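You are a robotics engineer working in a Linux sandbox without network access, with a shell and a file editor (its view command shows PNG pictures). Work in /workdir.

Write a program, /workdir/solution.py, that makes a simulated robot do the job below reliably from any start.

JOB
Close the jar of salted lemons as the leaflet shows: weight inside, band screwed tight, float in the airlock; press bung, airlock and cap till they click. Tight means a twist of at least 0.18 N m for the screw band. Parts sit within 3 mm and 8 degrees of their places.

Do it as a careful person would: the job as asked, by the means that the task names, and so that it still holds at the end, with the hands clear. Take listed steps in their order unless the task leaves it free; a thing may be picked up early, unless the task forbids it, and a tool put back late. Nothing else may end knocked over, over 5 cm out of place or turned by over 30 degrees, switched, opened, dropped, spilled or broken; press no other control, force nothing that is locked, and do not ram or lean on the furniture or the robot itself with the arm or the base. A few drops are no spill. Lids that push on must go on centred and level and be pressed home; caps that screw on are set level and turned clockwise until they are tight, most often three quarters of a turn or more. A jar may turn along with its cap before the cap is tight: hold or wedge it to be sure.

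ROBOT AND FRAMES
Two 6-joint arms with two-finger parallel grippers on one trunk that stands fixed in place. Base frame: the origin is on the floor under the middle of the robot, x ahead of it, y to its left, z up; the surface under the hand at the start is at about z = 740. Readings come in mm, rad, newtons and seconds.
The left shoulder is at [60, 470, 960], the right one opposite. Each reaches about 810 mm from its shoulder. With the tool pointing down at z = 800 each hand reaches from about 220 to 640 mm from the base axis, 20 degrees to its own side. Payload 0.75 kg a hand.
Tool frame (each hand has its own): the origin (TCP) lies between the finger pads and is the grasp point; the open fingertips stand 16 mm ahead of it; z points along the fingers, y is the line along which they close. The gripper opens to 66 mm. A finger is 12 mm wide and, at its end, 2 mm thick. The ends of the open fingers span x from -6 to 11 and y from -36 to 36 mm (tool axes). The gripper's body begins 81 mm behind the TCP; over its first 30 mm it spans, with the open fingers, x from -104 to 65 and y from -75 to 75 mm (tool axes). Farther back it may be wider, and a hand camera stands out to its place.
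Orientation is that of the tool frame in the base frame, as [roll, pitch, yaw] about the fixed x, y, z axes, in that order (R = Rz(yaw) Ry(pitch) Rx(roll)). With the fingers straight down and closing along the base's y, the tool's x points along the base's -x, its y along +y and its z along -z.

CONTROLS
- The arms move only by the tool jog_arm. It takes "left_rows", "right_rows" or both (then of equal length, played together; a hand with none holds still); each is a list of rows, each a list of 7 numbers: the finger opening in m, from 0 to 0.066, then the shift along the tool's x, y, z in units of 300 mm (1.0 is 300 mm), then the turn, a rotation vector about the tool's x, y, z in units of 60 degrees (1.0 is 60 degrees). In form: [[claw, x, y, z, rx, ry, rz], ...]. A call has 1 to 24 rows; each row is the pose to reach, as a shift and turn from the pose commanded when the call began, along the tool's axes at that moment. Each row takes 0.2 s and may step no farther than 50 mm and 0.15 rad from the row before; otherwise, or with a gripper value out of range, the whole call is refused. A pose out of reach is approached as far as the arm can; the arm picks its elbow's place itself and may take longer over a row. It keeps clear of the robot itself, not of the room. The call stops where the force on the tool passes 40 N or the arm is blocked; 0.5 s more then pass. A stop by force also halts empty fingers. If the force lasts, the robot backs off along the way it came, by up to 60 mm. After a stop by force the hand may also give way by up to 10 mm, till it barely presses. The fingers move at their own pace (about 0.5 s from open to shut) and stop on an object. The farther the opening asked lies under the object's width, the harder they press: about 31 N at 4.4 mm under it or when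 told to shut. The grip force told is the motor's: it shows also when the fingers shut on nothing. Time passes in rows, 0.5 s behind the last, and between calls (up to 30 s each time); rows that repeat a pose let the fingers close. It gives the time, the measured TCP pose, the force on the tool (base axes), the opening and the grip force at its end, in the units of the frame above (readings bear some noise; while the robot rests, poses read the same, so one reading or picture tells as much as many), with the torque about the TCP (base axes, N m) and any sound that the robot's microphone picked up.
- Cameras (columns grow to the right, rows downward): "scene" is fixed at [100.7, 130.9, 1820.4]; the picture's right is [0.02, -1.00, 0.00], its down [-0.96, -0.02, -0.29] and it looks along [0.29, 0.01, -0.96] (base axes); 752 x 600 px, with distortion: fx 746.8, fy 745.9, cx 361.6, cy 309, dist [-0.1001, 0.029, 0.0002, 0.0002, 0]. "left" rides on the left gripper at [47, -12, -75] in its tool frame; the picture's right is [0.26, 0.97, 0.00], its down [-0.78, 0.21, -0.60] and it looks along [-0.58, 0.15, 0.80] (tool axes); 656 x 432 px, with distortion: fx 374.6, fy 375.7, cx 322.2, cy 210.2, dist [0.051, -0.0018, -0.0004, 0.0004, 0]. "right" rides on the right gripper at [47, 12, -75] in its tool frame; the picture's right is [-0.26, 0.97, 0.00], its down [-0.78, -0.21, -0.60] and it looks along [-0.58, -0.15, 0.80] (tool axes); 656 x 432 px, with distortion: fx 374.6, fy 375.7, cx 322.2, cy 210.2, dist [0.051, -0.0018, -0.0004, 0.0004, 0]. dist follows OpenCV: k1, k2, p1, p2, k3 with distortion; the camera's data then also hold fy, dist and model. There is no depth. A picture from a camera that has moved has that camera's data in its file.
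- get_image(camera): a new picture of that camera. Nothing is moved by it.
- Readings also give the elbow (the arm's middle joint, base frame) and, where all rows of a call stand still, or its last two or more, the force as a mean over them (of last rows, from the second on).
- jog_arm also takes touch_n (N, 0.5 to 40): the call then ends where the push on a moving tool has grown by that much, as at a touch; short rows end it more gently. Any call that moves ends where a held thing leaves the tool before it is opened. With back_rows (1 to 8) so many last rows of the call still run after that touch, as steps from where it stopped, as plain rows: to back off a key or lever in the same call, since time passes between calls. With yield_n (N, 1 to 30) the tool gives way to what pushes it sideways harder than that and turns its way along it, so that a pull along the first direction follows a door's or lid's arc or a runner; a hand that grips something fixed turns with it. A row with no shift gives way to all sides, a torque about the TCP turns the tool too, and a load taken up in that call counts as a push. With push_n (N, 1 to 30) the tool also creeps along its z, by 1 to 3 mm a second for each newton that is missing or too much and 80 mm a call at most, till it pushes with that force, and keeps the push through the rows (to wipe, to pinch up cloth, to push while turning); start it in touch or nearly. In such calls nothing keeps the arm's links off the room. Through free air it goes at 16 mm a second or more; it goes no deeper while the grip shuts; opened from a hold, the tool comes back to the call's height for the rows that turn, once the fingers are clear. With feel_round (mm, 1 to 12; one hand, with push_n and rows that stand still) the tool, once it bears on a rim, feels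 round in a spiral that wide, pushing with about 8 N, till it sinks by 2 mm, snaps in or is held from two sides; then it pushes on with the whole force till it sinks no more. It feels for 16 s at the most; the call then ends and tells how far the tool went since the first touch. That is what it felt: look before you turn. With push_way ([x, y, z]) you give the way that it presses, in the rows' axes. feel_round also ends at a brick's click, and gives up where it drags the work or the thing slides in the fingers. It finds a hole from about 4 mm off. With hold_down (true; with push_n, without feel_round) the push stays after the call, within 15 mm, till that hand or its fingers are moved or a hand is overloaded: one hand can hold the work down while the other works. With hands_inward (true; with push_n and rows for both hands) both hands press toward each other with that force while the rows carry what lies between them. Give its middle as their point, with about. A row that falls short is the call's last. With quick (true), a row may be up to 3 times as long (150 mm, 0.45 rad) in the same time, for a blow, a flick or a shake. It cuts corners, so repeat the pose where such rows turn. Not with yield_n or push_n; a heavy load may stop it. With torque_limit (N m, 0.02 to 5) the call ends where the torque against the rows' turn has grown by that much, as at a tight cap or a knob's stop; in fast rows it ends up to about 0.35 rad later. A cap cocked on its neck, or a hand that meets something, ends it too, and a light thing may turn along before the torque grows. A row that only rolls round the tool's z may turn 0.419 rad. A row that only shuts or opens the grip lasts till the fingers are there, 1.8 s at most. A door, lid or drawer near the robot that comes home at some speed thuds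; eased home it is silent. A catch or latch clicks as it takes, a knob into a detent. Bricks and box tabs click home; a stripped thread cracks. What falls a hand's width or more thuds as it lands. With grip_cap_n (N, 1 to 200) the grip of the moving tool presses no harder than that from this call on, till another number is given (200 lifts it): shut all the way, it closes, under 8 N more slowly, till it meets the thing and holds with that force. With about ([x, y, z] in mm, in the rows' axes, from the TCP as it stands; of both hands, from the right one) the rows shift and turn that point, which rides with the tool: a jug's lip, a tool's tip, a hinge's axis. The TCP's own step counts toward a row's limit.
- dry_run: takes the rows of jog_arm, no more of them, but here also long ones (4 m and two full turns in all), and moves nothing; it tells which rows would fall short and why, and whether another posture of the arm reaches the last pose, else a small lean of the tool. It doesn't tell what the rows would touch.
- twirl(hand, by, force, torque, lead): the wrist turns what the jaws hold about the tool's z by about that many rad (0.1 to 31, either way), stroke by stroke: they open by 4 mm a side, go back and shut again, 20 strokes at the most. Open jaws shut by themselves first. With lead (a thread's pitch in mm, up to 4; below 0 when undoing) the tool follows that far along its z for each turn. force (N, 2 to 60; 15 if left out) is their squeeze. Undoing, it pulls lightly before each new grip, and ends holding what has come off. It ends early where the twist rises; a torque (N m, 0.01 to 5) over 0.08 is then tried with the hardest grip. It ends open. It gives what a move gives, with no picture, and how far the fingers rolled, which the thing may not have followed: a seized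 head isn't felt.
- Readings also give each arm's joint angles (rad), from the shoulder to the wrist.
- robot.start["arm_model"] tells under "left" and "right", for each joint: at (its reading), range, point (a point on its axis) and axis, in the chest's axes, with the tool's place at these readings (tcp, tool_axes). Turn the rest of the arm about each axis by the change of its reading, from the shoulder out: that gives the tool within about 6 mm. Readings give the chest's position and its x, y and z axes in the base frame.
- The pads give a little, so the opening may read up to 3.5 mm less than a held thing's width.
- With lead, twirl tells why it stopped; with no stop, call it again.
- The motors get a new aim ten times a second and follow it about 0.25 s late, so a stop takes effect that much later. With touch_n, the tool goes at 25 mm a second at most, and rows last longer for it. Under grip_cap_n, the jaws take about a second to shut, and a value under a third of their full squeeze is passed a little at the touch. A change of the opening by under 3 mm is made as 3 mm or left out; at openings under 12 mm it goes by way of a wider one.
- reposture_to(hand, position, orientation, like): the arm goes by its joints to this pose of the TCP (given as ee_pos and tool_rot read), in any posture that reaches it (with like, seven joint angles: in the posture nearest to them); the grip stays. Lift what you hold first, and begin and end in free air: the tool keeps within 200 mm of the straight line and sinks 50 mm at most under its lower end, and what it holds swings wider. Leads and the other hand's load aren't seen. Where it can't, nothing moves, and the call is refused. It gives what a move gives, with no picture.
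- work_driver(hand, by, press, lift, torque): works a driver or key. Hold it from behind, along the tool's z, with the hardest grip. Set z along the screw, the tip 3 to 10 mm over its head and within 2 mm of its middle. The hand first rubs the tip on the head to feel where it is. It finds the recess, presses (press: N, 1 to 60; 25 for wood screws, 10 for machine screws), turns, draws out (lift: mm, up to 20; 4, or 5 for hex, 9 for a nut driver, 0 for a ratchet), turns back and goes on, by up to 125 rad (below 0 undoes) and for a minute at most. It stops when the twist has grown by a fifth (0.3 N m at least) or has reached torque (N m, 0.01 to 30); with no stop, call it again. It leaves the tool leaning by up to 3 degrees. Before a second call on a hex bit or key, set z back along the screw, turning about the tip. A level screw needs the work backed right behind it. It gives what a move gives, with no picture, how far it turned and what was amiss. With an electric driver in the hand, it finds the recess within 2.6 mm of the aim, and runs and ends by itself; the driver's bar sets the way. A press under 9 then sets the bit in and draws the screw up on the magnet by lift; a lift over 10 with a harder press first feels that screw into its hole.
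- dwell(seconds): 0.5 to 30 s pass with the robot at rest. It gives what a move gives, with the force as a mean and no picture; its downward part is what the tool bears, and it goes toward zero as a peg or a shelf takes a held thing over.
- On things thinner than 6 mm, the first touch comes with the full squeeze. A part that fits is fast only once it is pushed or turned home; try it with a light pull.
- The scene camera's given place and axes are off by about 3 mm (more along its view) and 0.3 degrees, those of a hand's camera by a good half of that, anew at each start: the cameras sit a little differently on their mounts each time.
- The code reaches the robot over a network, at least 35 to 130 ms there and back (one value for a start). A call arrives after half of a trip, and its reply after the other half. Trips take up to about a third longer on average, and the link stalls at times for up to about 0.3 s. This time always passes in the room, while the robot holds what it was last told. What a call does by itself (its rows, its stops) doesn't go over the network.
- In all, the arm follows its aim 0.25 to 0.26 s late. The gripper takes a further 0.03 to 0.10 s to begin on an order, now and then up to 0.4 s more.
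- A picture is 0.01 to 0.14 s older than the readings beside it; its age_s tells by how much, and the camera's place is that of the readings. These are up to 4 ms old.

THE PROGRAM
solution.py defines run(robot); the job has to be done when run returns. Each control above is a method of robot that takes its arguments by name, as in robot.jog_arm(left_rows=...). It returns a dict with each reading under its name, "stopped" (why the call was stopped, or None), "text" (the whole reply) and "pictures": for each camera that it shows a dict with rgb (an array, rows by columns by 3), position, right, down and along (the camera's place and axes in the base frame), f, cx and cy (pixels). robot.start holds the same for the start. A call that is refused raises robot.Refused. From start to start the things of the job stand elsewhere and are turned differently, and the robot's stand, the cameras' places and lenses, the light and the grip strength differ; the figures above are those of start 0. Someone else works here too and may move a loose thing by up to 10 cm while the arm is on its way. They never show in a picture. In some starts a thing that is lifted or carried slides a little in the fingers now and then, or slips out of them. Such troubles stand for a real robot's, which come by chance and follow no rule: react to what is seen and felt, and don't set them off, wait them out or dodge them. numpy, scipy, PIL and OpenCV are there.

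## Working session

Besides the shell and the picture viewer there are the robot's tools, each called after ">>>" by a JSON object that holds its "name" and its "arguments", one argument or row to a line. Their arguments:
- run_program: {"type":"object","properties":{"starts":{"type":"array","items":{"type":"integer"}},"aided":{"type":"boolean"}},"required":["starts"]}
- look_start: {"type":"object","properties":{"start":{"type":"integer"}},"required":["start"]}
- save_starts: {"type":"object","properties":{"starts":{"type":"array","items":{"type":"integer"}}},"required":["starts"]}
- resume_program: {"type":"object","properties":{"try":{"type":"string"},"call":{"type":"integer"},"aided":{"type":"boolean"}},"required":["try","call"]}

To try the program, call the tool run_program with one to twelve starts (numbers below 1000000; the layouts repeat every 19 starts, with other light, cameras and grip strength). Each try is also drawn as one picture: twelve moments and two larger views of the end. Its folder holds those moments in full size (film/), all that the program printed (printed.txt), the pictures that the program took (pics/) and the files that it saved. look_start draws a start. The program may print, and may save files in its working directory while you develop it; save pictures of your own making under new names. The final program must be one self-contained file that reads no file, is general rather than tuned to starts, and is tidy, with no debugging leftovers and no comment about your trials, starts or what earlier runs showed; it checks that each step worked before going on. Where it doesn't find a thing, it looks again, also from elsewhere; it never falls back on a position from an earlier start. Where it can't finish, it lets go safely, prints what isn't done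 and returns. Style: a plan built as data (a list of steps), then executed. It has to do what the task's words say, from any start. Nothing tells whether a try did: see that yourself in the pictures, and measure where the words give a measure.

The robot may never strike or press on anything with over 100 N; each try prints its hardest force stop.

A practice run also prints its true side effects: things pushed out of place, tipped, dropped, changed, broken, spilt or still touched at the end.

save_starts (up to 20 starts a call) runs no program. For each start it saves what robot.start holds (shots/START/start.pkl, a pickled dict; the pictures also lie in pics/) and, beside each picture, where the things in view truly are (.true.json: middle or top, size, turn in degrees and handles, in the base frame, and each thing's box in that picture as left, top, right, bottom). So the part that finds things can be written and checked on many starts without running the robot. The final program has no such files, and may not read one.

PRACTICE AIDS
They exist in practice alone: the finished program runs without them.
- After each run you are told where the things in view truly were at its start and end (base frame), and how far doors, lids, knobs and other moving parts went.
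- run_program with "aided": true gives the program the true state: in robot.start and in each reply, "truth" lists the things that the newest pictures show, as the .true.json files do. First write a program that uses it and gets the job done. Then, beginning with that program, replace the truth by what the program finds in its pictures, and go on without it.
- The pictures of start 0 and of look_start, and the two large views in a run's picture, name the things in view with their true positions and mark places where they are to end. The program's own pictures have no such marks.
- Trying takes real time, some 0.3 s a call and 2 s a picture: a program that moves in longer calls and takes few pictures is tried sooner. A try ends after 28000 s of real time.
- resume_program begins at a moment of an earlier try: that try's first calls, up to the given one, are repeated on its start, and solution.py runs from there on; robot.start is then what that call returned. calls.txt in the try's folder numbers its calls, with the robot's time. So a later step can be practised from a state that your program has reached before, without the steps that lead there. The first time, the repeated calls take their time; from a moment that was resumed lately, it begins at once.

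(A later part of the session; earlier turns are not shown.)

```bash
cd /workdir && cat dev/src/85_job.py
```

```text
# ---------------------------------------------------------------- the job

Step = namedtuple("Step", "action shape")
PLAN = [Step("place", WEIGHT), Step("place", LID), Step("place", BAND), Step("screw", BAND),
        Step("place", BUNG), Step("press", BUNG), Step("place", CUP), Step("press", CUP),
        Step("place", FLOAT), Step("place", CAP), Step("press", CAP)]
ATTEMPTS = 12

# Heights of a part's foot over the table: where it can first touch on its way down, where the fingers
# leave it, where it then rests, and where it ends.
Seat = namedtuple("Seat", "onto entry leave rest home")
SEATS = {WEIGHT: Seat(JAR, 134.0, 114.0, 105.3, 105.3),
         LID: Seat(JAR, 134.0, 128.2, 129.0, 129.0),
         BAND: Seat(JAR, 136.5, 128.0, 128.3, 122.4),
         BUNG: Seat(LID, 148.2, 140.2, 140.2, 139.0),
         CUP: Seat(BUNG, 158.8, 145.0, 145.0, 143.5),
         FLOAT: Seat(CUP, 205.3, 184.5, 170.0, 170.0),
         CAP: Seat(CUP, 205.3, 200.3, 197.5, 196.0)}
SPANS = {BUNG: 12.0, CAP: 20.0}  # between the fingertips that press on top
LOOSE = (WEIGHT, FLOAT)  # these have play in their seats, and drop the last bit
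PUSH_FITS = {BUNG: 30, CUP: 26, CAP: 18}  # each with the hardest push that it gets
PLUGS = (BUNG, CUP)  # these are pushed in while they are still held straight
SLEEVES = (BAND,)  # these go over a rim with little to spare
PITCH, THREAD = 5.0, 10.0  # of the band's thread, and about how far it turns
TWIST = 0.27  # N m beyond the arm's friction at which the band counts as tight


class Job(Hands):
    """The steps of the plan. The stack holds the parts on the jar, with the height of each one's foot."""

    def __init__(self, robot):
        super().__init__(robot)
        self.stack = {JAR: 0.0}
        self.done, self.attempts = set(), Counter()
        self.tried = []  # the holds that have been used: part, hand and lean
        self.turned = 0.0
        self.friction = 0.3  # N m that the arm reads while the band turns freely

    def seat(self, shape, height):
        """The pose of a part on its way into its seat, with its foot at this height."""
        return np.r_[self.world.pose(SEATS[shape].onto)[:2], TABLE + height + shape.height / 2, UP]

    def pin(self, shape, height):
        """Notes that a part sits on the jar."""
        self.stack[shape] = height
        play = 3.0 if shape in LOOSE else 1.0
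        self.world.place(shape, self.seat(shape, height), play * np.repeat([0.5, 0.005], 3), SEATS[shape].onto)

    def unpin(self, shape):
        self.stack.pop(shape, None)
        self.done.discard(Step("place", shape))

    def landmarks(self, *left_out):
        """The parts of the stack that can be seen, the plainest first."""
        shapes = (BAND, CUP, LID, JAR, BUNG) if LID in self.stack else (JAR, WEIGHT)
        return [shape for shape in shapes if shape in self.stack and shape not in left_out]

    def jostle(self):
        """Allows for the jar having been pushed a little."""
        self.world.unsettle(list(self.stack), [1.5, 1.5, 0, 0, 0, 0])

    def find_jar(self):
        if any(shape not in self.world.placed for shape in self.stack):
            for shape in self.stack:
                self.world.remove(shape)
            self.seek(JAR)
            for shape, height in list(self.stack.items())[1:]:
                self.pin(shape, height)

    def check_jar(self, arm, tool, q):
        """Measures the jar from near a tool pose, and forgets its place if it isn't there."""
        for posture in self.vantages(arm, tool, q, self.landmarks()[:2], 0.45):
            self.travel(arm, posture)
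            for _ in range(2):
                arm.move(raised(arm.tool, -3))
                if not self.inspect(arm, self.landmarks(), 2.0)[1]:
                    break
            else:
                return
        self.world.remove(JAR)
        raise Setback("the jar isn't where it was")

    # ------------------------------------------------------------ placing

    def fetch(self, shape):
        """Picks up a part, by way of a better place if need be. Returns the stance for seating it."""
        seat = SEATS[shape]
        target, rise = self.seat(shape, seat.leave), seat.entry - seat.leave + 35
        grips = [grip for grip in GRIPS[shape] if grip.seats]
        puts = self.stances(shape, target, grips, rise, self.stack)

        def onward(pose):
            return best_transfer(self.stances(shape, pose, grips, 40), puts)[0]

        def repeats(take):
            return sum((part, hand) == (shape, take.hand) and abs(lean - take.lean) < 0.2
                       for part, hand, lean in self.tried)

        for _ in range(5):
            if self.load:
                for put in self.stances_as_held(target, rise, self.stack):
                    if put.cost < BLOCKED and put.grip.seats and self.load.uses < 2:
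                        self.load = self.load._replace(uses=self.load.uses + 1)
                        return put
                self.set_down(onward)
            if shape not in self.world.placed:
                self.seek(shape)
            pose = self.world.pose(shape)
            beneath = self.landmarks() if pose[2] > TABLE + 80 else []
            takes = [take._replace(cost=take.cost + repeats(take)) for take in
                     self.stances(shape, pose, GRIPS[shape], 40, self.stack if beneath and pose[5] > 0.9 else ())]
            cost, take, _ = best_transfer(takes, puts)
            if not takes:
                self.world.remove(shape)
                raise Setback(f"the {shape.name} is out of reach")
            take = take if cost < BLOCKED else min(takes, key=lambda option: (option.cost > BLOCKED, effort(option)))
            self.tried.append((shape, take.hand, take.lean))
            self.pick(shape, take, beneath)
        raise Setback(f"no hold on the {shape.name} suits its seat")

    def insert(self, shape, put):
        """Brings the load over its seat and lowers it in, trying again a little aside if it lands on the rim.

        A sleeve is hooked over the near side of the rim first, and then levelled.
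        """
        arm, seat = self.load.arm, SEATS[shape]
        inward = unit((shoulder(arm.hand) - self.world.pose(JAR)[:3]) * [1, 1, 0])
        across = np.cross(UP, inward)

        def goal(height, shift=0.0, tilt=0.0):
            pose = self.seat(shape, height)
            return swing(tilt * across, shape.point(pose, 0), shift) @ self.holding_at(put, pose)

        def come_close():
            arm.move(goal(seat.entry + 20))
            arm.move(goal(seat.entry + 8))
            view, seen = self.inspect(arm, self.landmarks())
            self.measure_load(view)
            return seen

        self.take_turn(arm.hand)
        for attempt, offset in enumerate([(0, 0), (0, 0), (1.2, 0), (-0.6, 1), (-0.6, -1), (0, 0)]):
            if not attempt or not come_close():
                self.check_jar(arm, goal(seat.entry + 30), put.q)
                self.travel(arm, arm.nearest(goal(seat.entry + 30), put.q))
                come_close()
            aside = offset @ np.array([inward, across])
            if shape in SLEEVES:
                hook = 3 / shape.radius
                arm.home_in(goal(seat.entry + 5, aside + 2.2 * inward, hook), 0.7)
                arm.move(goal(seat.entry - 0.5, aside + 2.2 * inward, hook), 3)
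                arm.move(goal(seat.entry - 2.5, aside - inward, 0.8 * hook), 1.5)
                arm.lower(goal(seat.entry - 6, aside - 0.5 * inward))
            else:
                arm.home_in(goal(seat.entry + 3, aside), 0.7)
                arm.lower(goal(max(seat.entry - 6, seat.leave), aside))
            self.measure_load(self.look(arm.hand))
            pose = carry_pose(arm.tool, self.load.pose)
            if shape.point(pose, 0)[2] + shape.radius * np.hypot(*pose[3:5]) / 2 < TABLE + seat.entry - 2.5:
                if shape in LOOSE:
                    arm.home_in(goal(seat.leave), 0.8)
                elif seat.leave < seat.entry - 6:
                    arm.lower(goal(seat.leave))
                if arm.miss(goal(seat.leave))[2] < 6:
                    return
            self.jostle()
        arm.move(goal(seat.entry + 20))
        self.set_down()
        self.world.remove(shape)
        raise Setback(f"the {shape.name} doesn't go in")

    def seated(self, shape, pose, low, high):
        """Whether a part in this pose is centred and level on the jar, with its foot between two heights."""
        play = 2 if shape in LOOSE else 1
        return (np.linalg.norm((pose - self.world.pose(JAR))[:2]) < 2 + play and pose[5] > np.cos(np.radians(8 * play))
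                and low - 6 < shape.point(pose, 0)[2] - TABLE < high + 2 + play)

    def fallen_over(self, view, shape):
        """The sighting of a part that plainly lies on its side on top of the jar, or None."""
        to_camera, others = inverse(raised(self.world.camera(view)[0], -SEATS[shape].entry)), self.others(view, shape)
        poses = [carry_pose(to_camera, shape.resting(*self.world.pose(JAR)[:2], np.pi / 2, heading))
                 for heading in np.arange(24) * np.pi / 12]
        guesses = view.picture.align(shape, poses, 15, others)[:3]
        sighting = view.picture.recognise(shape, [(guess, spread(4, 0.12)) for guess in guesses], others)
        return sighting if sighting and sighting.quality > 0.6 else None

    def check_seat(self, arm, shape, low, high, sides=1):
        """Checks that a part looks seated from this many sides. If it is astray on the jar, its pose is noted."""
        world, astray = self.world, []
        self.jostle()
        self.pin(shape, (low + high) / 2)
        arm.grip(OPEN)
        for posture in self.vantages(arm, arm.tool, arm.q, [shape], 0.55 if shape is WEIGHT else 0.7):
            self.travel(arm, posture)
            view = self.inspect(arm, self.landmarks(shape), 2.0)[0]
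            found = [self.measure(view, shape, [spread(2, 0.05), spread(6, 0.15)]), self.fallen_over(view, shape)]
            if not any(found):
                continue
            sighting = max(filter(None, found), key=lambda s: s.quality * s.shown)
            pose = carry_pose(world.camera(view)[0], sighting.pose)
            if self.seated(shape, pose, low, high):
                sides -= 1
            else:
                astray.append((sighting.quality * sighting.shown, pose))
            if not sides:
                self.pin(shape, np.clip(shape.point(pose, 0)[2] - TABLE, low, high))
                world.add(view, shape, sighting)
                world.learn()
                return
            self.pin(shape, (low + high) / 2)
        self.unpin(shape)
        if not astray:
            world.remove(shape)
            raise Setback(f"the {shape.name} isn't on the jar")
        world.place(shape, max(astray, key=lambda option: option[0])[1], [1, 1, 1, 0.03, 0.03, 0.03], JAR)
        raise Setback(f"the {shape.name} sits askew")

    def place(self, shape):
        """Puts a part in its seat."""
        seat = SEATS[shape]
        lowest = seat.home if shape in PUSH_FITS else seat.rest
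        try:
            put = self.fetch(shape)
        except Lost:
            # It may have slipped out of the fingers right over its seat.
            outlooks = self.outlooks(self.seat(shape, seat.rest)[:3])
            if not outlooks:
                raise
            arm, q = outlooks[0]
            self.travel(self.take_turn(arm.hand), q)
            self.check_seat(arm, shape, lowest, seat.rest, sides=2)
        else:
            arm = self.load.arm
            self.insert(shape, put)
            if shape in PLUGS:
                self.push(arm, shape, self.seat(shape, seat.home)[:3], min(PUSH_FITS[shape], put.grip.force + 2))
            self.let_go(self.load, 30)
            self.check_seat(arm, shape, lowest, seat.rest)

    # ------------------------------------------------------------ pressing

    def clicked(self, shape):
        """Whether this push fit and those under it have clicked, and none has popped out again."""
        return self.clicks + sum(arm.clicks for arm in self.arms.values()) > list(PUSH_FITS).index(shape)

    def push(self, arm, fit, point, most):
        """Presses down on a point harder and harder until a push fit clicks, or the hand sinks too far."""
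        start = arm.tool
        for force in np.arange(2, most + 1, 2):
            sunk = (start - arm.tool)[2, 3]
            if self.clicked(fit) or sunk > 10 or arm.press(raised(start, -sunk), force, point)["stopped"]:
                break

    def stance_on_jar(self, shape, grips):
        stances = self.stances(shape, self.world.pose(shape), grips, 30, self.stack)
        if not stances:
            raise Setback(f"the {shape.name} is out of reach")
        return min(stances, key=effort)

    def press_by_cup(self, fit):
        """Holds the cup by its sides and presses it down, which takes the bung home too. Returns the arm.

        The fingers come and go wide open, to clear the cap.
        """
        stance = self.stance_on_jar(CUP, GRIPS[CUP][:1])._replace(opening=OPEN)
        load = self.take_hold(CUP, stance, self.landmarks(), fixed=True)
        self.push(load.arm, fit, self.world.pose(CUP)[:3], PUSH_FITS[BUNG])
        self.let_go(load, 45, OPEN)
        return load.arm

    def press_on_top(self, shape):
        """Presses on the top of a part with the fingertips. Returns the arm."""
        stance = self.stance_on_jar(shape, [Grip(SPANS[shape], shape.height, FROM_ABOVE, 0)])
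        arm = self.take_turn(stance.hand)
        axes, corner = tool_axes(stance.heading, stance.lean), FINGERTIP + [5 * np.sign(stance.lean), 0, 0]

        def goal(height):
            return frame(axes, shape.point(self.world.pose(shape), shape.height + height) - axes @ corner)

        arm.grip(OPEN)
        self.check_jar(arm, goal(25), stance.q)
        self.travel(arm, arm.nearest(goal(30), stance.q))
        arm.grip(SPANS[shape])
        arm.move(goal(15))
        arm.home_in(goal(4), 1.0)
        arm.move(goal(-1), 2)
        self.push(arm, shape, carry(arm.tool, corner), PUSH_FITS[shape])
        arm.rise(25)
        return arm

    def press(self, fit):
        """Presses until a push fit has clicked. With the cap on, the missing click may be that of a lower fit."""
        top = [shape for shape in PUSH_FITS if shape in self.stack][-1]
        if top is CUP or (top is CAP and self.attempts[Step("press", fit)] % 2 == 0):
            arm = self.press_by_cup(top)
        else:
            arm = self.press_on_top(top)
        self.check_seat(arm, top, SEATS[top].home, SEATS[top].rest)
        if not self.clicked(fit):
            raise Setback(f"the {fit.name} hasn't clicked")

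    # ------------------------------------------------------------ screwing

    def turning_range(self, arm, tool, q, pivot, way):
        """The postures, from q on and 0.1 rad apart, in which a hand can go round the upright through the pivot."""
        parts, path = self.world.parts(*self.stack), [q]
        while True:
            tool = swing(0.1 * way * UP, pivot) @ tool
            pair = [arm.nearest(raised(tool, height), path[-1]) for height in (0, 35)]
            if (any(ahead is None or strain(ahead) > 4 for ahead in pair) or np.abs(pair[0] - path[-1]).max() > 0.3
                    or clearance(self.room, parts, arm.hand, pair[0], self.world, OPEN) < 8 or len(path) > 70):
                return path
            path.append(pair[0])

    def turning_stances(self, shape):
        """The stances from which a hand can best turn a part on the jar clockwise: for a long and a short stroke.

        The short one lies in the middle of the range, where the elbow hardly moves and can't drag the jar.
        """
        pose, options = self.world.pose(shape), []
        for stance in self.stances(shape, pose, GRIPS[shape], 35, self.stack):
            arm, tool = self.arms[stance.hand], grasp(shape, pose, stance)
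            back, ahead = (self.turning_range(arm, tool, stance.q, pose[:3], way) for way in (1, -1))
            options.append((stance.cost + (stance.lean / 0.5) ** 2 + 20 / (len(back + ahead) - 1.9), stance, back))
        if not options:
            raise Setback(f"the {shape.name} is out of reach")
        _, stance, back = min(options, key=lambda option: option[0])
        return [stance._replace(heading=stance.heading + 0.1 * (len(way) - 1), q=way[-1]) for way in (back, back[:3])]

    def twist(self, arm, pivot):
        """Turns clockwise bit by bit, pressing the jar down so that it stays, until the twist rises or the arm ends.

        Returns the angle and the greatest torque that was read.
        """
        start, path, torques = arm.tool, [arm.q], [0.0]
        for angle in 0.1 * np.arange(1, len(self.turning_range(arm, start, arm.q, pivot, -1))):
            q = arm.nearest(swing(-angle * UP, pivot, -angle * PITCH / 2 / np.pi * UP) @ start, path[-1])
            if q is None:
                break
            path.append(q)
        push, stride = np.clip(10 + 3 * (self.turned - THREAD + 2), 10, 18), 2 if self.turned < THREAD - 1 else 1
        aims = [aim + arm.give(q, -push * UP, pivot) for aim, q in zip(arm.aims(path, push), path)]
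        arm.play(aims[:1] * 2)
        for first in range(1, len(aims), stride):
            reply = arm.play(aims[first:first + stride])
            torques.append(reply[arm.hand + "_torque"][2])
            drift = carry(arm.tool @ inverse(start), pivot) - pivot
            if reply["stopped"] or torques[-1] > self.friction + TWIST or np.hypot(*drift[:2]) > 5:
                break
        change = arm.tool[:3, :3] @ start[:3, :3].T
        return (0.3 - np.arctan2(change[1, 0], change[0, 0])) % (2 * np.pi) - 0.3, max(torques)

    def screw(self, shape):
        """Turns the band stroke by stroke until it is down and has twice withstood the twist."""
        seat, (long, short), withstood = SEATS[shape], self.turning_stances(shape), 0
        while withstood < 2:
            if self.turned > 2.5 * THREAD:
                raise Setback(f"the {shape.name} doesn't get tight")
            load = self.take_hold(shape, short if withstood or self.turned > THREAD - 1 else long, [LID])
            angle, torque = self.twist(load.arm, self.world.pose(shape)[:3])
            if torque > self.friction + TWIST:
                withstood = withstood + 1 if angle < 0.5 else 1
            elif angle > 0.8:
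                withstood, self.friction = 0, min(self.friction, torque)
            self.turned += max(angle, 0.2)
            self.jostle()
            self.pin(shape, max(seat.home, self.stack[shape] - angle * PITCH / 2 / np.pi))
            self.let_go(load, 25)
        self.check_seat(load.arm, shape, seat.home, seat.home)

    # ------------------------------------------------------------ working through the plan

    def recover(self):
        """Opens the hands that carry nothing and lifts both clear."""
        if self.load and not self.holds(self.load):
            self.load = None
        for arm in self.arms.values():
            if not self.carried(arm) and arm.opening == 0:
                arm.aim = arm.q + joint_lag(arm.hand, arm.q)[0]
                arm.grip(min(OPEN, arm.width + 12))
            if arm.tool[2, 3] < TABLE + 260:
                arm.move(self.world.tool(arm.hand, self.above(arm, arm.q, 70)))

    def work(self):
        """Carries out the first step that isn't done, until none is left."""
        self.survey()
        while self.undone():
            step = self.undone()[0]
            self.attempts[step] += 1
            try:
                if self.attempts[step] > 1:
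                    self.recover()
                self.find_jar()
                getattr(self, step.action)(step.shape)
                self.done.add(step)
            except (Setback, self.robot.Refused) as setback:
                print(f"{step.action} the {step.shape.name}: {setback}")
                if self.attempts[step] >= ATTEMPTS:
                    raise

    def undone(self):
        return [step for step in PLAN
                if not (self.clicked(step.shape) if step.action == "press" else step in self.done)]

    def withdraw(self):
        """Sets down what is still held and takes the hands clear."""
        for _ in range(ATTEMPTS):
            try:
                self.recover()
                if self.load:
                    self.set_down()
                for arm in self.arms.values():
                    self.park(arm)
                return
            except (Setback, self.robot.Refused) as setback:
                print(f"withdraw: {setback}")


def run(robot):
    job = Job(robot)
    try:
        job.work()
    except Exception as failure:  # whatever went wrong, the hands have to let go and get clear
        print(f"Giving up: {failure!r}")
    job.withdraw()
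    for step in job.undone():
        print(f"Not done: {step.action} the {step.shape.name}")
```

```bash
cd /workdir && cat dev/src/00_head.py dev/src/10_geom.py dev/src/30_parts.py dev/src/75_grasp.py
```

```text
"""Closes the jar of salted lemons: weight, lid, screw band, bung, airlock cup, float and cap.

The parts are found by colour and measured by fitting their outlines in the pictures. The same
measurements calibrate the arms. Lengths are in mm, angles in rad and forces in N.
"""
from collections import Counter, namedtuple
from copy import copy
from itertools import product

import cv2
import numpy as np
from scipy import ndimage
from scipy.spatial.transform import Rotation

TABLE = 740.0
UP = np.array([0.0, 0.0, 1.0])
SIDE = {"left": 1.0, "right": -1.0}


class Setback(Exception):
    """A step went wrong in a way that another attempt may put right."""


class Lost(Setback):
    """A part is nowhere on the table."""


# ---------------------------------------------------------------- geometry

def turn(vector):
    return cv2.Rodrigues(np.asarray(vector, float))[0]


def turn_vector(matrix):
    return Rotation.from_matrix(matrix).as_rotvec()


def turn_y(angle):
    c, s = np.cos(angle), np.sin(angle)
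    return np.array([[c, 0, s], [0, 1, 0], [-s, 0, c]])


def turn_z(angle):
    c, s = np.cos(angle), np.sin(angle)
    return np.array([[c, -s, 0], [s, c, 0], [0, 0, 1]])


def frame(axes=np.eye(3), origin=(0, 0, 0)):
    result = np.eye(4)
    result[:3, :3], result[:3, 3] = axes, origin
    return result


def inverse(f):
    return frame(f[:3, :3].T, -f[:3, :3].T @ f[:3, 3])


def swing(vector, pivot, shift=0.0):
    """The motion that turns by a rotation vector about a pivot and then shifts."""
    axes = turn(vector)
    return frame(axes, pivot - axes @ pivot + shift)


def raised(f, height):
    return frame(origin=height * UP) @ f


def carry(f, points):
    return points @ f[:3, :3].T + f[:3, 3]


def carry_pose(f, pose):
    """A round part's pose is six numbers: its middle and its axis."""
    return np.r_[carry(f, pose[:3]), f[:3, :3] @ pose[3:]]


def unit(vector):
    return vector / (np.linalg.norm(vector, axis=-1, keepdims=True) + 1e-12)


def wrap(angle):
    return (angle + np.pi) % (2 * np.pi) - np.pi


def ramp(value):
    return np.clip(value, 0, 1)


def passes(eye, rays, solid):
    """Which rays from the eye miss a convex solid, given as rows (a, b, c, d) with a x + b y + c z <= d."""
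    rate = rays @ solid[:, :3].T + 1e-9
    cut = (solid[:, 3] - solid[:, :3] @ eye) / rate
    return np.where(rate < 0, cut, 0).max(-1) >= np.where(rate > 0, cut, 1).min(-1)


def spread(position, tilt):
    """Covariance of a pose with these standard deviations."""
    return np.diag([position ** 2] * 3 + [tilt ** 2] * 3).astype(float)


def tool_axes(heading, lean):
    """Fingers down and leaning towards the heading; a positive lean has the camera underneath."""
    return turn_z(heading) @ turn_y(np.pi - lean)


# ---------------------------------------------------------------- the parts

class Shape:
    """A round part, given in (radius, height) from its foot.

    The profile is its cross-section. Rings, walls and dark lines show as edges in a picture, and
    the painted stretch of the surface has its colour. The bulk is the room it takes up, as
    cylinders (radius, from, to). It can rest on the table at these tilts (degrees), the usual one first.
    """

    def __init__(self, name, colour, profile, rings, walls, painted, rests=(0, 90, 180),
                 lines=(), bulk=None, clear=False):
        self.name, self.colour, self.rests, self.clear = name, colour, np.radians(rests), clear
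        self.radius, self.height = np.max([*profile, *rings], axis=0)
        self.bulk = bulk or [(self.radius, 0, self.height)]
        middle = np.array([0, self.height / 2])
        self.profile = np.array(profile) - middle
        self.rings = np.array([*lines, *rings]) - middle
        self.lines, self.squash = len(lines), np.eye(3)
        self.walls = np.reshape(walls, (-1, 2, 2)) - middle
        self.size = np.hypot(self.radius, self.height / 2)
        section = np.zeros((int(self.height * 4) + 9, int(self.radius * 4) + 9), np.uint8)
        corners = [(r + 1 if r else -1, z + 1) for r, z in profile]
        cv2.fillPoly(section, [np.round(np.multiply(corners, 64)).astype(np.int32)], 1, shift=4)
        self.core = cv2.erode(section, np.ones((3, 3), np.uint8)).astype(bool)
        r, z = np.linspace(*(np.array(painted) - middle), 8).T
        angle = np.arange(96) * 2.4
        self.paint = np.c_[np.tile(r, 12) * np.cos(angle), np.tile(r, 12) * np.sin(angle), np.tile(z, 12)]

    @staticmethod
    def facing(pose):
        """The part's frame, with its x axis towards the origin (the camera)."""
        side = unit(np.cross(pose[:3], pose[3:]) + 1e-9)
        return frame(np.c_[np.cross(side, pose[3:]), side, pose[3:]], pose[:3])

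    def hides(self, pose, points):
        """Which points, in the camera's frame, lie behind the part."""
        rays, length = unit(points), np.linalg.norm(points, axis=1)
        nearest = rays @ pose[:3]
        hidden = (pose[:3] @ pose[:3] - nearest ** 2 < self.size ** 2) & (length > nearest - self.size)
        far = np.minimum(length - 0.8, nearest + self.size)[hidden, None]
        depth = far + np.minimum(nearest[hidden, None] - self.size - far, 0) * np.linspace(0, 1, 40) ** 1.5
        x, y, z = np.moveaxis(carry(inverse(self.facing(pose)), depth[..., None] * rays[hidden, None]), -1, 0)
        row = np.clip((z + self.height / 2 + 1) * 4 + 0.5, 0, self.core.shape[0] - 1).astype(int)
        column = np.clip((np.hypot(x, y) + 1) * 4 + 0.5, 0, self.core.shape[1] - 1).astype(int)
        hidden[hidden] = self.core[row, column].any(axis=1)
        return hidden

    def edges(self, pose, spacing):
        """Points and tangents of the edges that face the camera, and the number of the edge of each."""
        own = self.facing(pose)
        eye = inverse(own)[:3, 3]
        rows = []
        for n, (r, z) in enumerate(self.rings):
            a = np.linspace(0, 2 * np.pi, int(np.clip(2 * np.pi * r / spacing, 12, 120)), endpoint=False)
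            rows.append(np.c_[r * np.cos(a), r * np.sin(a), z + 0 * a, -np.sin(a), np.cos(a), 0 * a, n + 0 * a])
        for n, ((r0, z0), (r1, z1)) in enumerate(self.walls, len(self.rings)):
            slope = (r1 - r0) / (z1 - z0)
            cosine = (r0 + slope * (eye[2] - z0)) / max(eye[0], 1e-6)
            if abs(cosine) < 1:
                count = int(np.clip((z1 - z0) * unit(eye)[0] / spacing, 1, 40))
                z = z0 + (z1 - z0) * (np.arange(count) + 0.5) / count
                r = r0 + slope * (z - z0)
                for sine in np.sqrt(1 - cosine ** 2) * np.array([1, -1]):
                    along = np.tile([slope * cosine, slope * sine, 1, n], (count, 1))
                    rows.append(np.c_[r * cosine, r * sine, z, along])
        rows = np.vstack(rows)
        points = carry(own, rows[:, :3])
        shown = ~self.hides(pose, points) | (self.clear & (rows[:, 6] >= len(self.rings)))
        return (pose[:3] + (points[shown] - pose[:3]) @ self.squash, rows[shown, 3:6] @ own[:3, :3].T @ self.squash,
                rows[shown, 6].astype(int))

    def squashed(self, direction, share):
        """The same part, squeezed to a share of its width in one direction."""
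        other = copy(self)
        other.squash = np.eye(3) - (1 - share) * np.outer(direction, direction)
        return other

    def depth(self, tilt):
        """How far the part reaches under its middle when it's tilted this much."""
        return (self.profile @ [np.sin(tilt), -np.cos(tilt)]).max()

    def resting(self, x, y, tilt=0.0, heading=0.0):
        return np.r_[x, y, TABLE + self.depth(tilt), (turn_z(heading) @ turn_y(tilt))[:, 2]]

    def point(self, pose, height):
        """The point on the axis at this height over the foot."""
        return pose[:3] + pose[3:] * (height - self.height / 2)


JAR = Shape("jar", "yellow",
            [(0, 0), (46.8, 0), (46.8, 13.5), (45, 14.5), (44, 14.5), (44, 85), (21, 108), (0, 108)],
            rings=[(46.8, 0), (46.8, 13.5), (45, 14.5), (22.1, 111.6), (22.1, 133.8), (25.7, 133.8)],
            walls=[[(46.8, 0), (46.8, 13.5)]], painted=[(30, 40), (15, 105)], rests=[0],
            bulk=[(47, 0, 98), (36, 98, 109), (27, 109, 134)])
WEIGHT = Shape("weight", "brown",
               [(0, 0), (19, 0), (20, 1), (20, 7), (8.1, 9), (6.9, 19.6), (5.9, 20.6), (0, 20.6)],
               rings=[(19.4, 0.3), (20, 7), (6.9, 19.6), (5.9, 20.6), (8.1, 9)], walls=[[(20, 1), (20, 7)]],
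               painted=[(18, 7), (2, 11)], rests=[0, 90, 133, 180])
LID = Shape("lid", "white",
            [(7.2, 0), (21, 0), (21, 5.6), (25.75, 5.6), (25.75, 7.8), (12.5, 8), (12.5, 19.2), (7.2, 19.2)],
            rings=[(21, 0), (25.75, 5.6), (25.75, 7.8), (12.5, 19.1), (7.2, 18.2)], walls=[[(12.5, 8), (12.5, 19)]],
            painted=[(19, 8), (11, 18)], rests=[0, 139, 180])
BAND = Shape("band", "gold",
             [(26.5, 0), (29.25, 0), (29.25, 15.7), (27.8, 17.5), (19.5, 17.5), (19.5, 15), (26.5, 15)],
             rings=[(26.5, 0), (29.25, 0), (29.2, 15.7), (27.8, 17.5), (19.5, 17.5)],
             walls=[[(29.25, 0), (29.25, 15.7)]], painted=[(28, 6), (22, 17)])
BUNG = Shape("bung", "red",
             [(4.1, 0), (6.5, 0), (7.1, 3), (7.1, 8.6), (11.5, 8.6), (11.5, 19.5), (4.1, 19.5)],
             rings=[(4.1, 0), (6.5, 0), (11.5, 8.6), (11.46, 19.5), (4.1, 18.5)],
             walls=[[(11.46, 8.6), (11.46, 19.5)], [(7.1, 3), (7.1, 8.6)]], painted=[(10, 10), (8, 19)],
             rests=[0, 60, 90, 180])
CUP = Shape("airlock cup", "white",
            [(0, 0), (2.5, 0), (3.9, 3), (3.9, 15.3), (15, 15.3), (16, 17.3), (16, 61.8), (13.5, 61.8),
             (13.5, 17.5), (0, 17.5)],
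            rings=[(2.5, 0), (15, 15.4), (15.8, 61.8), (13.5, 61.8)], lines=[(16.1, 39)],
            walls=[[(16, 17.3), (16, 61.3)], [(13.5, 18), (13.5, 61)], [(3.9, 3), (3.9, 15.3)]],
            painted=[(11, 20), (11, 58)], rests=[90, 180], bulk=[(4, 0, 15), (16, 15, 62)], clear=True)
FLOAT = Shape("float", "orange", [(0, 0), (8.93, 0), (8.93, 30.9), (8, 32), (0, 32)],
              rings=[(6, 0), (8.93, 0), (8.93, 30.9)], walls=[[(8.93, 0), (8.93, 30.9)]],
              painted=[(7, 3), (6, 30)])
CAP = Shape("cap", "green", [(0, 0), (19.35, 0), (19.35, 12), (18.3, 13), (0, 13)],
            rings=[(17, 0), (19.35, 0), (19.3, 12.2)], walls=[[(19.35, 0), (19.35, 12)]],
            painted=[(18, 4), (4, 13)])
SHAPES = [JAR, BUNG, CAP, BAND, FLOAT, WEIGHT, LID, CUP]

# Hue and its spread in degrees, then the least and the most saturation.
COLOURS = {"red": (5, 9, 0.5, 2), "orange": (27, 8, 0.62, 2), "brown": (12, 15, 0.22, 0.68),
           "gold": (45, 11, 0.25, 2), "yellow": (52, 11, 0.35, 2), "green": (130, 28, 0.2, 2),
           "wood": (32, 9, 0.25, 0.7), "table": (210, 25, 0.11, 2)}


# ---------------------------------------------------------------- choosing a grasp

PINCH = np.array([3.0, 0.0, 12.0])  # the point of the tool frame that lies on a held part's axis
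BLOCKED = 10.0  # the cost of a stance in which the arm would touch something

# A part is this wide between the fingers, whose tips stay above the floor (a height over its foot).
# The leans are angles between the fingers and its axis, in degrees. At the best lean the camera has
# a good view of the part and its seat. Some grips can't seat the part.
Grip = namedtuple("Grip", "width floor leans best force seats", defaults=[None, 200, True])
FROM_ABOVE = tuple(range(-48, 49, 8))
FROM_THE_SIDE = (-60, -70, -80, -90)
FROM_ANYWHERE = (60, 75, 90, 105, 120, 128, 136, -60, -75, -90, -105, -120, -128, -136)

Stance = namedtuple("Stance", "cost hand grip lean heading q opening")


def in_fingers(shape, grip, lean):
    """The pose, in the tool frame, of a part that is held with this grip and lean."""
    axis = tool_axes(0, lean)[2]
    return np.r_[PINCH + axis * (shape.height / 2 - grip.floor - 6 - 3 * abs(np.sin(lean))), axis]


def holding(held, pose, heading):
    """The tool frame, turned to a heading about the part's axis, that brings a held part to a pose."""
    def own(part, side):
        side = unit(side - part[3:] * (part[3:] @ side))
        return frame(np.c_[np.cross(side, part[3:]), side, part[3:]], part[:3])

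    across = np.array([0.0, 1.0, 0.0])
    place = own(pose, np.cross(UP, pose[3:]) if abs(pose[5]) < 0.9 else across)
    return place @ frame(turn_z(heading)) @ inverse(own(held, across))


def grasp(shape, pose, stance):
    return holding(in_fingers(shape, stance.grip, stance.lean), pose, stance.heading)


def best_stance(world, room, parts, hand, grip, held, pose, rise):
    """The best way for a hand to have a held part in a pose and rise by that much, or None."""
    options, lean = [], np.arctan2(-held[3], -held[5])
    for heading in np.arange(36) * np.pi / 18:
        tool = holding(held, pose, heading)
        if tool[2, 2] < 0.1:
            for pair in zip(world.postures(hand, tool), world.postures(hand, raised(tool, rise))):
                if np.abs(pair[1] - pair[0]).max() < 0.6:
                    options += [(max(map(strain, pair)) + extra, heading, pair, min(grip.width + spare, OPEN))
                                for spare, extra in ((16, 0.0), (9, 1.0))]
    best = None
    for cost, heading, pair, opening in sorted(options, key=lambda option: option[0]):
        if cost >= (best.cost if best else BLOCKED):
            break
        gap = min(clearance(room, parts, hand, q, world, opening) for q in pair)
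        cost += 3 * max(0, 1 - gap / 12) ** 2 + BLOCKED * (gap < 0)
        if best is None or cost < best.cost:
            best = Stance(cost, hand, grip, lean, heading, pair[0], opening)
    return best


def effort(stance):
    """A stance's cost, and more the farther it is from the best lean."""
    return stance.cost + (0 if stance.grip.best is None else ((np.degrees(stance.lean) - stance.grip.best) / 30) ** 2)


def best_transfer(takes, puts):
    """Of two lists of stances, the best pair with the same hold on the part: (cost, take, put)."""
    pairs = [(effort(take) + put.cost, take, put) for take in takes for put in puts if take[1:4] == put[1:4]]
    return min(pairs, key=lambda pair: pair[0], default=(np.inf, None, None))
```

```bash
cd /workdir && cat dev/src/70_motion.py dev/src/80_work.py
```

```text
# ---------------------------------------------------------------- moving

def hand_spheres(opening):
    """Rows (x, y, z, radius) that stand for a hand in its tool frame, the fingertips first."""
    rows = [(x, side * (opening / 2 + y), 16 - back, 0.5 + 0.1 * back)
            for back in (0, 7, 15, 25, 38, 52, 66) for side in (1, -1)
            for x in (8 + 0.19 * back, -2 - 0.34 * back) for y in (0.05 * back, 1.9 + 0.4 * back)]
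    rows += [(x, y, -88, 18) for x in (-14, 14) for y in (-64, -32, 0, 32, 64)]
    rows += [(x, y, z, 20) for x, z in ((-92, -104), (-66, -104), (-92, -128), (53, -82)) for y in (-12, 12)]
    rows += [(0, 0, z, 42) for z in (-125, -160, -200)]
    return np.array(rows)


def clearance(room, parts, hand, q, world, opening, load=None):
    """The least gap between an arm, with the (shape, pose in the tool frame) that it holds, and all else."""
    tool, _, joints = chain(hand, q + world.offsets(hand))
    spheres = hand_spheres(opening)
    if load is not None:
        shape, pose = load
        a = np.arange(10) * np.pi / 5
        rims = [np.c_[r * np.cos(a), r * np.sin(a), z - shape.height / 2 + 0 * a]
                for r, *ends in shape.bulk for z in ends]
        rims = carry(shape.facing(pose), np.vstack(rims))
        spheres = np.vstack([spheres, np.c_[rims, np.ones(len(rims))]])
    points = carry(world.base(hand), np.vstack([carry(tool, spheres[:, :3]), np.linspace(joints[2], joints[3], 6)]))
    radii = np.r_[spheres[:, 3], [42] * 6]
    over_table = (points[:, 2] - TABLE - radii) * np.where(radii < 3, 10, 1)
    return min((room.distance(points, parts) - radii).min(), over_table.min())


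def strain(q):
    """How awkward a posture is; infinite if it's out of range."""
    margin = np.minimum(q - JOINT_LOW, JOINT_HIGH - q)
    if margin.min() < 0.1 or q[2] < 0.5:
        return np.inf
    return ((ramp(1 - margin / 0.45) ** 2).sum() + 3 * ramp((1 - q[2]) / 0.5) ** 2
            + 4 * ramp(1 - abs(q[4]) / 0.45) ** 2 + 0.15 * q[3] ** 2 + 0.05 * q[5] ** 2)


def clicks_in(reply):
    """The push fits that were heard to snap in, less those heard to pop out again."""
    heard = reply.get("text", "").partition("heard:")[2].partition("\n")[0]
    return heard.count("snap") + heard.count("click") - heard.count("pop")


class Arm:
    """Moves an arm to true poses, allowing for the sag and the friction of its joints."""

    def __init__(self, robot, world, hand):
        self.robot, self.world, self.hand = robot, world, hand
        self.opening, self.clicks = OPEN, 0
        self.read(robot.start)
        self.aim = self.q

    def read(self, reply):
        self.q = read_joints(reply, self.hand)
        self.width = reply[self.hand + "_gripper_width"]
        self.reply = reply
        self.clicks += clicks_in(reply)
        if reply.get("stopped"):
            self.aim = self.q

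    @property
    def tool(self):
        return self.world.tool(self.hand, self.q)

    def nearest(self, tool, q):
        """The posture for a tool pose that follows on from q, or None if that's out of range."""
        options = [q + wrap(option - q) for option in self.world.postures(self.hand, tool)]
        best = min(options, key=lambda option: np.abs(option - q).sum(), default=None)
        return best if options and (best > JOINT_LOW + 0.02).all() and (best < JOINT_HIGH - 0.02).all() else None

    def aims(self, path, push=0.0):
        """The joint commands that lead the arm through these postures."""
        before, aims = self.q, []
        mean, half = joint_lag(self.hand, before, push)
        drag = np.clip(self.aim - before - mean, -1.5 * half, 1.5 * half)
        for q in path:
            mean, half = joint_lag(self.hand, q, push)
            drag = np.where(q - before > 0.0006, np.maximum(drag, 0.85 * half), drag)
            drag = np.where(q - before < -0.0006, np.minimum(drag, -0.85 * half), drag)
            aims.append(q + mean + drag)
            before = q
        return aims

    def play(self, aims, **options):
        """Sends joint commands as rows, with more rows in between where they lie far apart."""
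        steps, last = [], self.aim
        for aim in aims:
            change = inverse(chain(self.hand, last)[0]) @ chain(self.hand, aim)[0]
            count = 1 + int(max(np.linalg.norm(change[:3, 3]) / 40, np.linalg.norm(turn_vector(change[:3, :3])) / 0.13))
            steps += list(np.linspace(last, aim, count + 1)[1:])
            last = aim
        for first in range(0, len(steps), 24):
            origin, rows = inverse(chain(self.hand, self.aim)[0]), []
            for self.aim in steps[first:first + 24]:
                change = origin @ chain(self.hand, self.aim)[0]
                rows.append([self.opening / 1000, *(change[:3, 3] / 300), *(turn_vector(change[:3, :3]) * 3 / np.pi)])
            self.read(self.robot.jog_arm(**{self.hand + "_rows": np.array(rows).tolist()}, **options))
            if self.reply["stopped"]:
                break
            if "out of reach" in self.reply["text"]:
                self.aim = self.q + joint_lag(self.hand, self.q)[0]
                raise Setback("the arm falls short")
        return self.reply

    def path(self, goal, pace):
        """Postures along the straight way to a tool pose, at most pace mm apart."""
        start, q, path = self.tool, self.q, []
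        shift, rotation = goal[:3, 3] - start[:3, 3], turn_vector(goal[:3, :3] @ start[:3, :3].T)
        count = 1 + int(max(np.linalg.norm(shift) / pace, np.linalg.norm(rotation) / 0.1))
        for share in np.linspace(0, 1, count + 1)[1:]:
            q = self.nearest(swing(share * rotation, start[:3, 3], share * shift) @ start, q)
            if q is None:
                raise Setback("the arm doesn't reach there")
            path.append(q)
        return path

    def miss(self, goal):
        return carry(self.tool, FINGERTIP) - carry(goal, FINGERTIP)

    def move(self, goal, pace=8.0):
        """Goes straight to a tool pose. Returns by how much it stays off."""
        aims = self.aims(self.path(goal, pace))
        if self.play(aims + aims[-1:])["stopped"]:
            raise Setback(self.reply["stopped"])
        return self.miss(goal)

    def home_in(self, goal, tolerance):
        """Corrects until the fingertips are within the tolerance, mostly by the joints with little friction."""
        miss = self.move(goal)
        for _ in range(8):
            if np.hypot(*miss[:2]) > 3.5 or abs(miss[2]) > 2.5:
                miss = self.move(goal)
            elif np.hypot(*miss[:2]) > tolerance:
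                j = jacobian(self.hand, self.q) * [1, 0, 0, 1, 1, 0]
                j = (j[:3] + np.cross(j[3:].T, self.tool[:3, :3] @ FINGERTIP).T)[:2]
                self.play(self.aims([self.q - j.T @ np.linalg.solve(j @ j.T + 40 ** 2 * np.eye(2), miss[:2])]) * 2)
                miss = self.miss(goal)

    def lower(self, goal):
        """Goes down to a tool pose, and asks for more if it stays short. Returns by how much it still does."""
        short = self.move(goal, 4)[2]
        if short > 1.5:
            self.move(raised(goal, -min(short, 3)), 4)
        return self.miss(goal)[2]

    def rise(self, height):
        """Goes straight up by this much, or by as much of it as is within reach."""
        for share in np.linspace(1, 0, 7):
            goal = raised(self.tool, share * height)
            q = self.nearest(goal, self.q)
            if q is not None and q[2] > ELBOW_BEND + 0.1:
                self.move(goal)
                return

    def swing_to(self, q, splits=3):
        """Goes to a posture by the joints, in shorter legs if the robot refuses the whole way."""
        aim = self.aims([q])[0]
        tool = chain(self.hand, aim)[0]
        try:
            reply = self.robot.reposture_to(
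                hand=self.hand, position=tool[:3, 3].tolist(), like=np.insert(aim, 2, 0).tolist(),
                orientation=Rotation.from_matrix(tool[:3, :3]).as_euler("xyz").tolist())
        except self.robot.Refused as refusal:
            if not splits:
                raise Setback(f"the arm finds no way ({refusal})") from refusal
            for stop in ((self.q + q) / 2, q):
                self.swing_to(stop, splits - 1)
            return
        self.aim = aim
        self.read(reply)
        if reply["stopped"]:
            raise Setback(reply["stopped"])

    def grip(self, opening, **options):
        if opening != self.opening:
            self.opening = opening
            self.play([self.aim] * 3, **options)

    def give(self, q, force, point):
        """The extra joint commands that make a point of the hand push with this force."""
        lever = point - self.world.tool(self.hand, q)[:3, 3]
        return jacobian(self.hand, q).T @ np.r_[force, np.cross(lever, force)] / 1000 / STIFFNESS

    def press(self, goal, force, point):
        """Pushes a point straight down, with a force that would be left if the tool reached the goal.

        Each joint is also given its friction, or the freest would move alone and push sideways.
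        """
        q = self.nearest(goal, self.q)
        mean, half = joint_lag(self.hand, q)
        down = np.linalg.solve(jacobian(self.hand, q), np.r_[-UP, 0, 0, 0])
        aim = q + mean + 0.85 * half * np.clip(down / 0.0003, -1, 1) + self.give(q, -force * UP, point)
        return self.play([*np.linspace(self.aim, aim, 5)[1:], aim])


# ---------------------------------------------------------------- looking and moving about

# Tool poses for the left hand, mirrored for the right: x, y, z, heading and lean.
PARK = (270, 440, 1040, -0.3, 0.0)
LOOKOUTS = [(350, 330, 980, 0.0, -0.1), (320, 120, 980, 0.0, -0.1), (300, 200, 970, -0.9, 0.1),
            (500, 260, 990, -1.8, 0.0)]

Load = namedtuple("Load", "shape pose arm stance uses", defaults=[0])  # the pose is in the tool frame


class Workplace:
    """The robot at the table: what it knows, how it looks and how it gets about."""

    def __init__(self, robot):
        self.robot = robot
        self.world = World(robot.start)
        self.arms = {hand: Arm(robot, self.world, hand) for hand in SIDE}
        self.room = Room()
        self.load = None
        self.clicks = 0  # heard while the arms rest

    def view(self, camera, data):
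        if camera == "scene":
            return View(camera, None, Picture(data))
        arm = self.arms[camera]
        return View(camera, arm.q, Picture(data, self.world.mount(camera), arm.width))

    def look(self, camera):
        reply = self.robot.get_image(camera=camera)
        self.clicks += clicks_in(reply)
        return self.view(camera, reply["pictures"][camera])

    def carried(self, arm):
        """The shape that an arm carries and its pose in the tool frame, or None."""
        return self.load[:2] if self.load and self.load.arm is arm else None

    def others(self, view, shape):
        """What may hide a part in a view."""
        others = self.world.in_view(view, shape)
        if self.carried(self.arms.get(view.camera)):
            others.append((self.load.shape, carry_pose(inverse(view.picture.mount), self.load.pose)))
        return others

    def in_sight(self, view, shape):
        """The share of a part's outline that should show in a view."""
        pose = self.world.predict(view, shape)[0]
        return view.picture.outline(shape, pose, self.others(view, shape))[4] if pose[2] > 40 else 0.0

    def measure(self, view, shape, doubts):
        """Measures a part within one of these doubts of where it's believed to be. Returns the sighting."""
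        if self.in_sight(view, shape) < 0.2:
            return None
        pose, covariance = self.world.predict(view, shape)
        sighting = view.picture.recognise(shape, [(pose, 2 * covariance + doubt) for doubt in doubts],
                                          self.others(view, shape))
        if sighting:
            self.world.add(view, shape, sighting)
        return sighting

    def inspect(self, arm, shapes, slack=1.0):
        """Measures parts from where a hand is. Returns the view and the parts that it shows."""
        view, seen = self.look(arm.hand), []
        self.world.unsettle([arm.hand], np.repeat([0.001, 0.0, 0.3, 0.0], [6, 3, 3, 6]))
        for shape in shapes:
            if self.measure(view, shape, [spread(0.5 if seen else slack, 0.02)]):
                seen.append(shape)
                self.world.solve((6, 3))
        self.world.learn()
        return view, seen

    def lookout(self, hand, place, rise=0):
        x, y, z, heading, lean = place
        tool = frame(tool_axes(heading * SIDE[hand], lean), [x, y * SIDE[hand], z + rise])
        return min(self.world.postures(hand, tool), key=lambda q: abs(q[3]))

    def survey(self):
        """Finds the parts and the furnishings, and calibrates the arms."""
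        for hand, arm in self.arms.items():
            arm.swing_to(self.lookout(hand, PARK))
        views = [self.look("scene")]
        for hand, arm in self.arms.items():
            for place in LOOKOUTS:
                arm.swing_to(self.lookout(hand, place))
                views.append(self.look(hand))
            arm.swing_to(self.lookout(hand, PARK))
        self.take_stock(views)

    def take_stock(self, views):
        world = self.world
        calibrate(world, views)
        for shape in SHAPES:
            if shape not in world.placed:
                agree(world, shape, [search(world, shape, view, shape.rests[:1]) for view in views], 12)
                world.solve()
        world.sightings = []
        for view, shape in product(views, world.placed):
            self.measure(view, shape, [spread(1.5, 0.02)])
        world.learn()
        self.room.map_out(world, views)

    def search_from(self, arm, q, shape):
        self.take_turn(arm.hand).grip(OPEN)
        self.travel(arm, q)
        return search(self.world, shape, self.look(arm.hand), shape.rests)

    def outlooks(self, spot):
        """Two arms and postures from which a hand's camera has a spot in full view, from different sides."""
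        options = []
        for arm, heading, lean in product(self.arms.values(), np.arange(8) * np.pi / 4, (-0.6, -0.3, 0, 0.3, 0.6)):
            axes = tool_axes(heading, lean)
            for q in self.world.postures(arm.hand, frame(axes, spot - axes @ [-30, 0, 110])):
                if strain(q) < 4 and self.gap(arm, q) > 20:
                    options.append((strain(q) + lean ** 2, heading, arm, q))
        options.sort(key=lambda option: option[0])
        others = [option for option in options if np.cos(option[1] - options[0][1]) < 0.5]
        return [option[2:] for option in options[:1] + others[:1]]

    def seek(self, shape):
        """Searches the table for a part from more and more places, and goes close to what looks like it."""
        world = self.world
        arms = sorted(self.arms.values(), key=lambda arm: -SIDE[arm.hand] * world.pose(shape)[1])
        places = [(arm, self.lookout(arm.hand, place, 25)) for arm, place in product(arms, LOOKOUTS)
                  if not self.carried(arm)]
        for arm in arms:
            self.park(arm)
        found = [search(world, shape, self.look("scene"), shape.rests)]
        while True:
            if agree(world, shape, found, 12, 0.04 if places else 0.01):
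                if shape is JAR:
                    break
                spot = world.pose(shape)[:3].copy()
                world.remove(shape)
                if agree(world, shape, [self.search_from(*outlook, shape) for outlook in self.outlooks(spot)], 12):
                    break
                found = [(view, [s for s in sightings if np.linalg.norm(
                    on_the_table(shape, world.camera(view)[0], s.pose)[:3] - spot) > 25]) for view, sightings in found]
            elif places:
                found.append(self.search_from(*places.pop(0), shape))
            else:
                raise Lost(f"the {shape.name} isn't to be seen")
        world.learn()

    def gap(self, arm, q):
        return clearance(self.room, self.world.parts(), arm.hand, q, self.world, arm.width, self.carried(arm))

    def above(self, arm, q, height):
        """A posture this much higher, drawn towards the shoulder if need be."""
        tool = self.world.tool(arm.hand, q)
        for inward in (0.0, 0.1, 0.2, 0.3):
            shift = height * UP + inward * (shoulder(arm.hand) - tool[:3, 3]) * [1, 1, 0]
            higher = arm.nearest(frame(origin=shift) @ tool, q)
            if higher is not None and strain(higher) < np.inf and np.abs(higher - q).max() < 1.5:
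                return higher
        return q

    def travel(self, arm, goal):
        """Goes to a posture by the shortest of some clear ways. They lead above all parts, in case one was moved."""
        top = max([TABLE + JAR.height] + [pose[2] + shape.height / 2 for shape, pose in self.world.parts()])

        def lifted(q, extra):
            height = extra + max(0, top + 45 - self.world.tool(arm.hand, q)[2, 3])
            return [self.above(arm, q, height)] if height > 10 else []

        def worst(a, b):
            """The least gap on a leg; at its own ends the way needn't be any clearer than they are."""
            stops = np.linspace(a, b, 4 + int(np.abs(b - a) @ [30, 30, 25, 12, 12, 8]))
            return min(self.gap(arm, q) + sum(excuse * ramp(1 - np.linalg.norm(q - end) / 0.3) for end, excuse in ends)
                       for q in stops)

        if goal is None:
            raise Setback("the arm doesn't reach there")
        if self.gap(arm, arm.q) < 25:
            arm.move(self.world.tool(arm.hand, max((self.above(arm, arm.q, height) for height in range(0, 100, 20)),
                                                   key=lambda q: min(self.gap(arm, q), 25))))
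        ends, best = [(q, max(0, 25 - self.gap(arm, q))) for q in (arm.q, goal)], (-np.inf,)
        for first, second in sorted(product((0, 50, 100, 160), repeat=2), key=sum):
            way = lifted(arm.q, first) + lifted(goal, second) + [goal]
            least = min(worst(a, b) for a, b in zip([arm.q] + way, way))
            if least > best[0]:
                best = least, way
            if least > 20:
                break
        for q in best[1]:
            arm.swing_to(q)

    def park(self, arm):
        q = self.lookout(arm.hand, PARK)
        if np.abs(q - arm.q).max() > 0.1:
            self.travel(arm, q)

    def take_turn(self, hand):
        """Gets the other arm out of the way and gives this one."""
        for arm in self.arms.values():
            if arm.hand != hand:
                self.park(arm)
        return self.arms[hand]

    def vantages(self, arm, tool, q, shapes, slant):
        """Postures near a tool pose from which the hand's camera sees these parts well, from different sides.

        The view should be about as slanting as given.
        """
        view = self.view(arm.hand, self.robot.start["pictures"][arm.hand])
        spot = self.world.pose(shapes[0])[:3] * [1, 1, 0] + max(self.world.pose(shapes[0])[2], TABLE + 130) * UP
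        options, used = [], []
        for shift in product((-80, -40, 0, 40, 80), (-80, -40, 0, 40, 80), (0, 30)):
            for nod, spin in [(0, 0), (0.3, 0), (0.6, 0), (-0.3, 0), (0, 1.3), (0, -1.3), (0, 2.6), (0, -2.6)]:
                pose = frame(origin=shift) @ tool @ frame(turn_y(nod) @ turn_z(spin))
                ray = unit(carry(pose, view.picture.mount[:3, 3]) - spot)
                options.append((np.linalg.norm(shift) / 150 + 2 * abs(nod) + 0.5 * abs(spin)
                                + ((np.arccos(ray[2]) - slant) / 0.4) ** 2, ray, pose))
        for _ in range(3):
            least, best = np.inf, None
            for cost, ray, pose in sorted(options, key=lambda option: option[0]):
                cost += sum(30 * ramp(ray @ other - 0.9) for other in used)
                near = arm.nearest(pose, q) if cost < least else None
                if near is not None and strain(near) < 6:
                    cost -= np.log(np.mean([self.in_sight(view._replace(q=near), shape) for shape in shapes]) + 0.01)
                    if cost < least and self.gap(arm, near) > 12:
                        least, best = cost, (ray, near)
            if best:
                used.append(best[0])
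                yield best[1]
```

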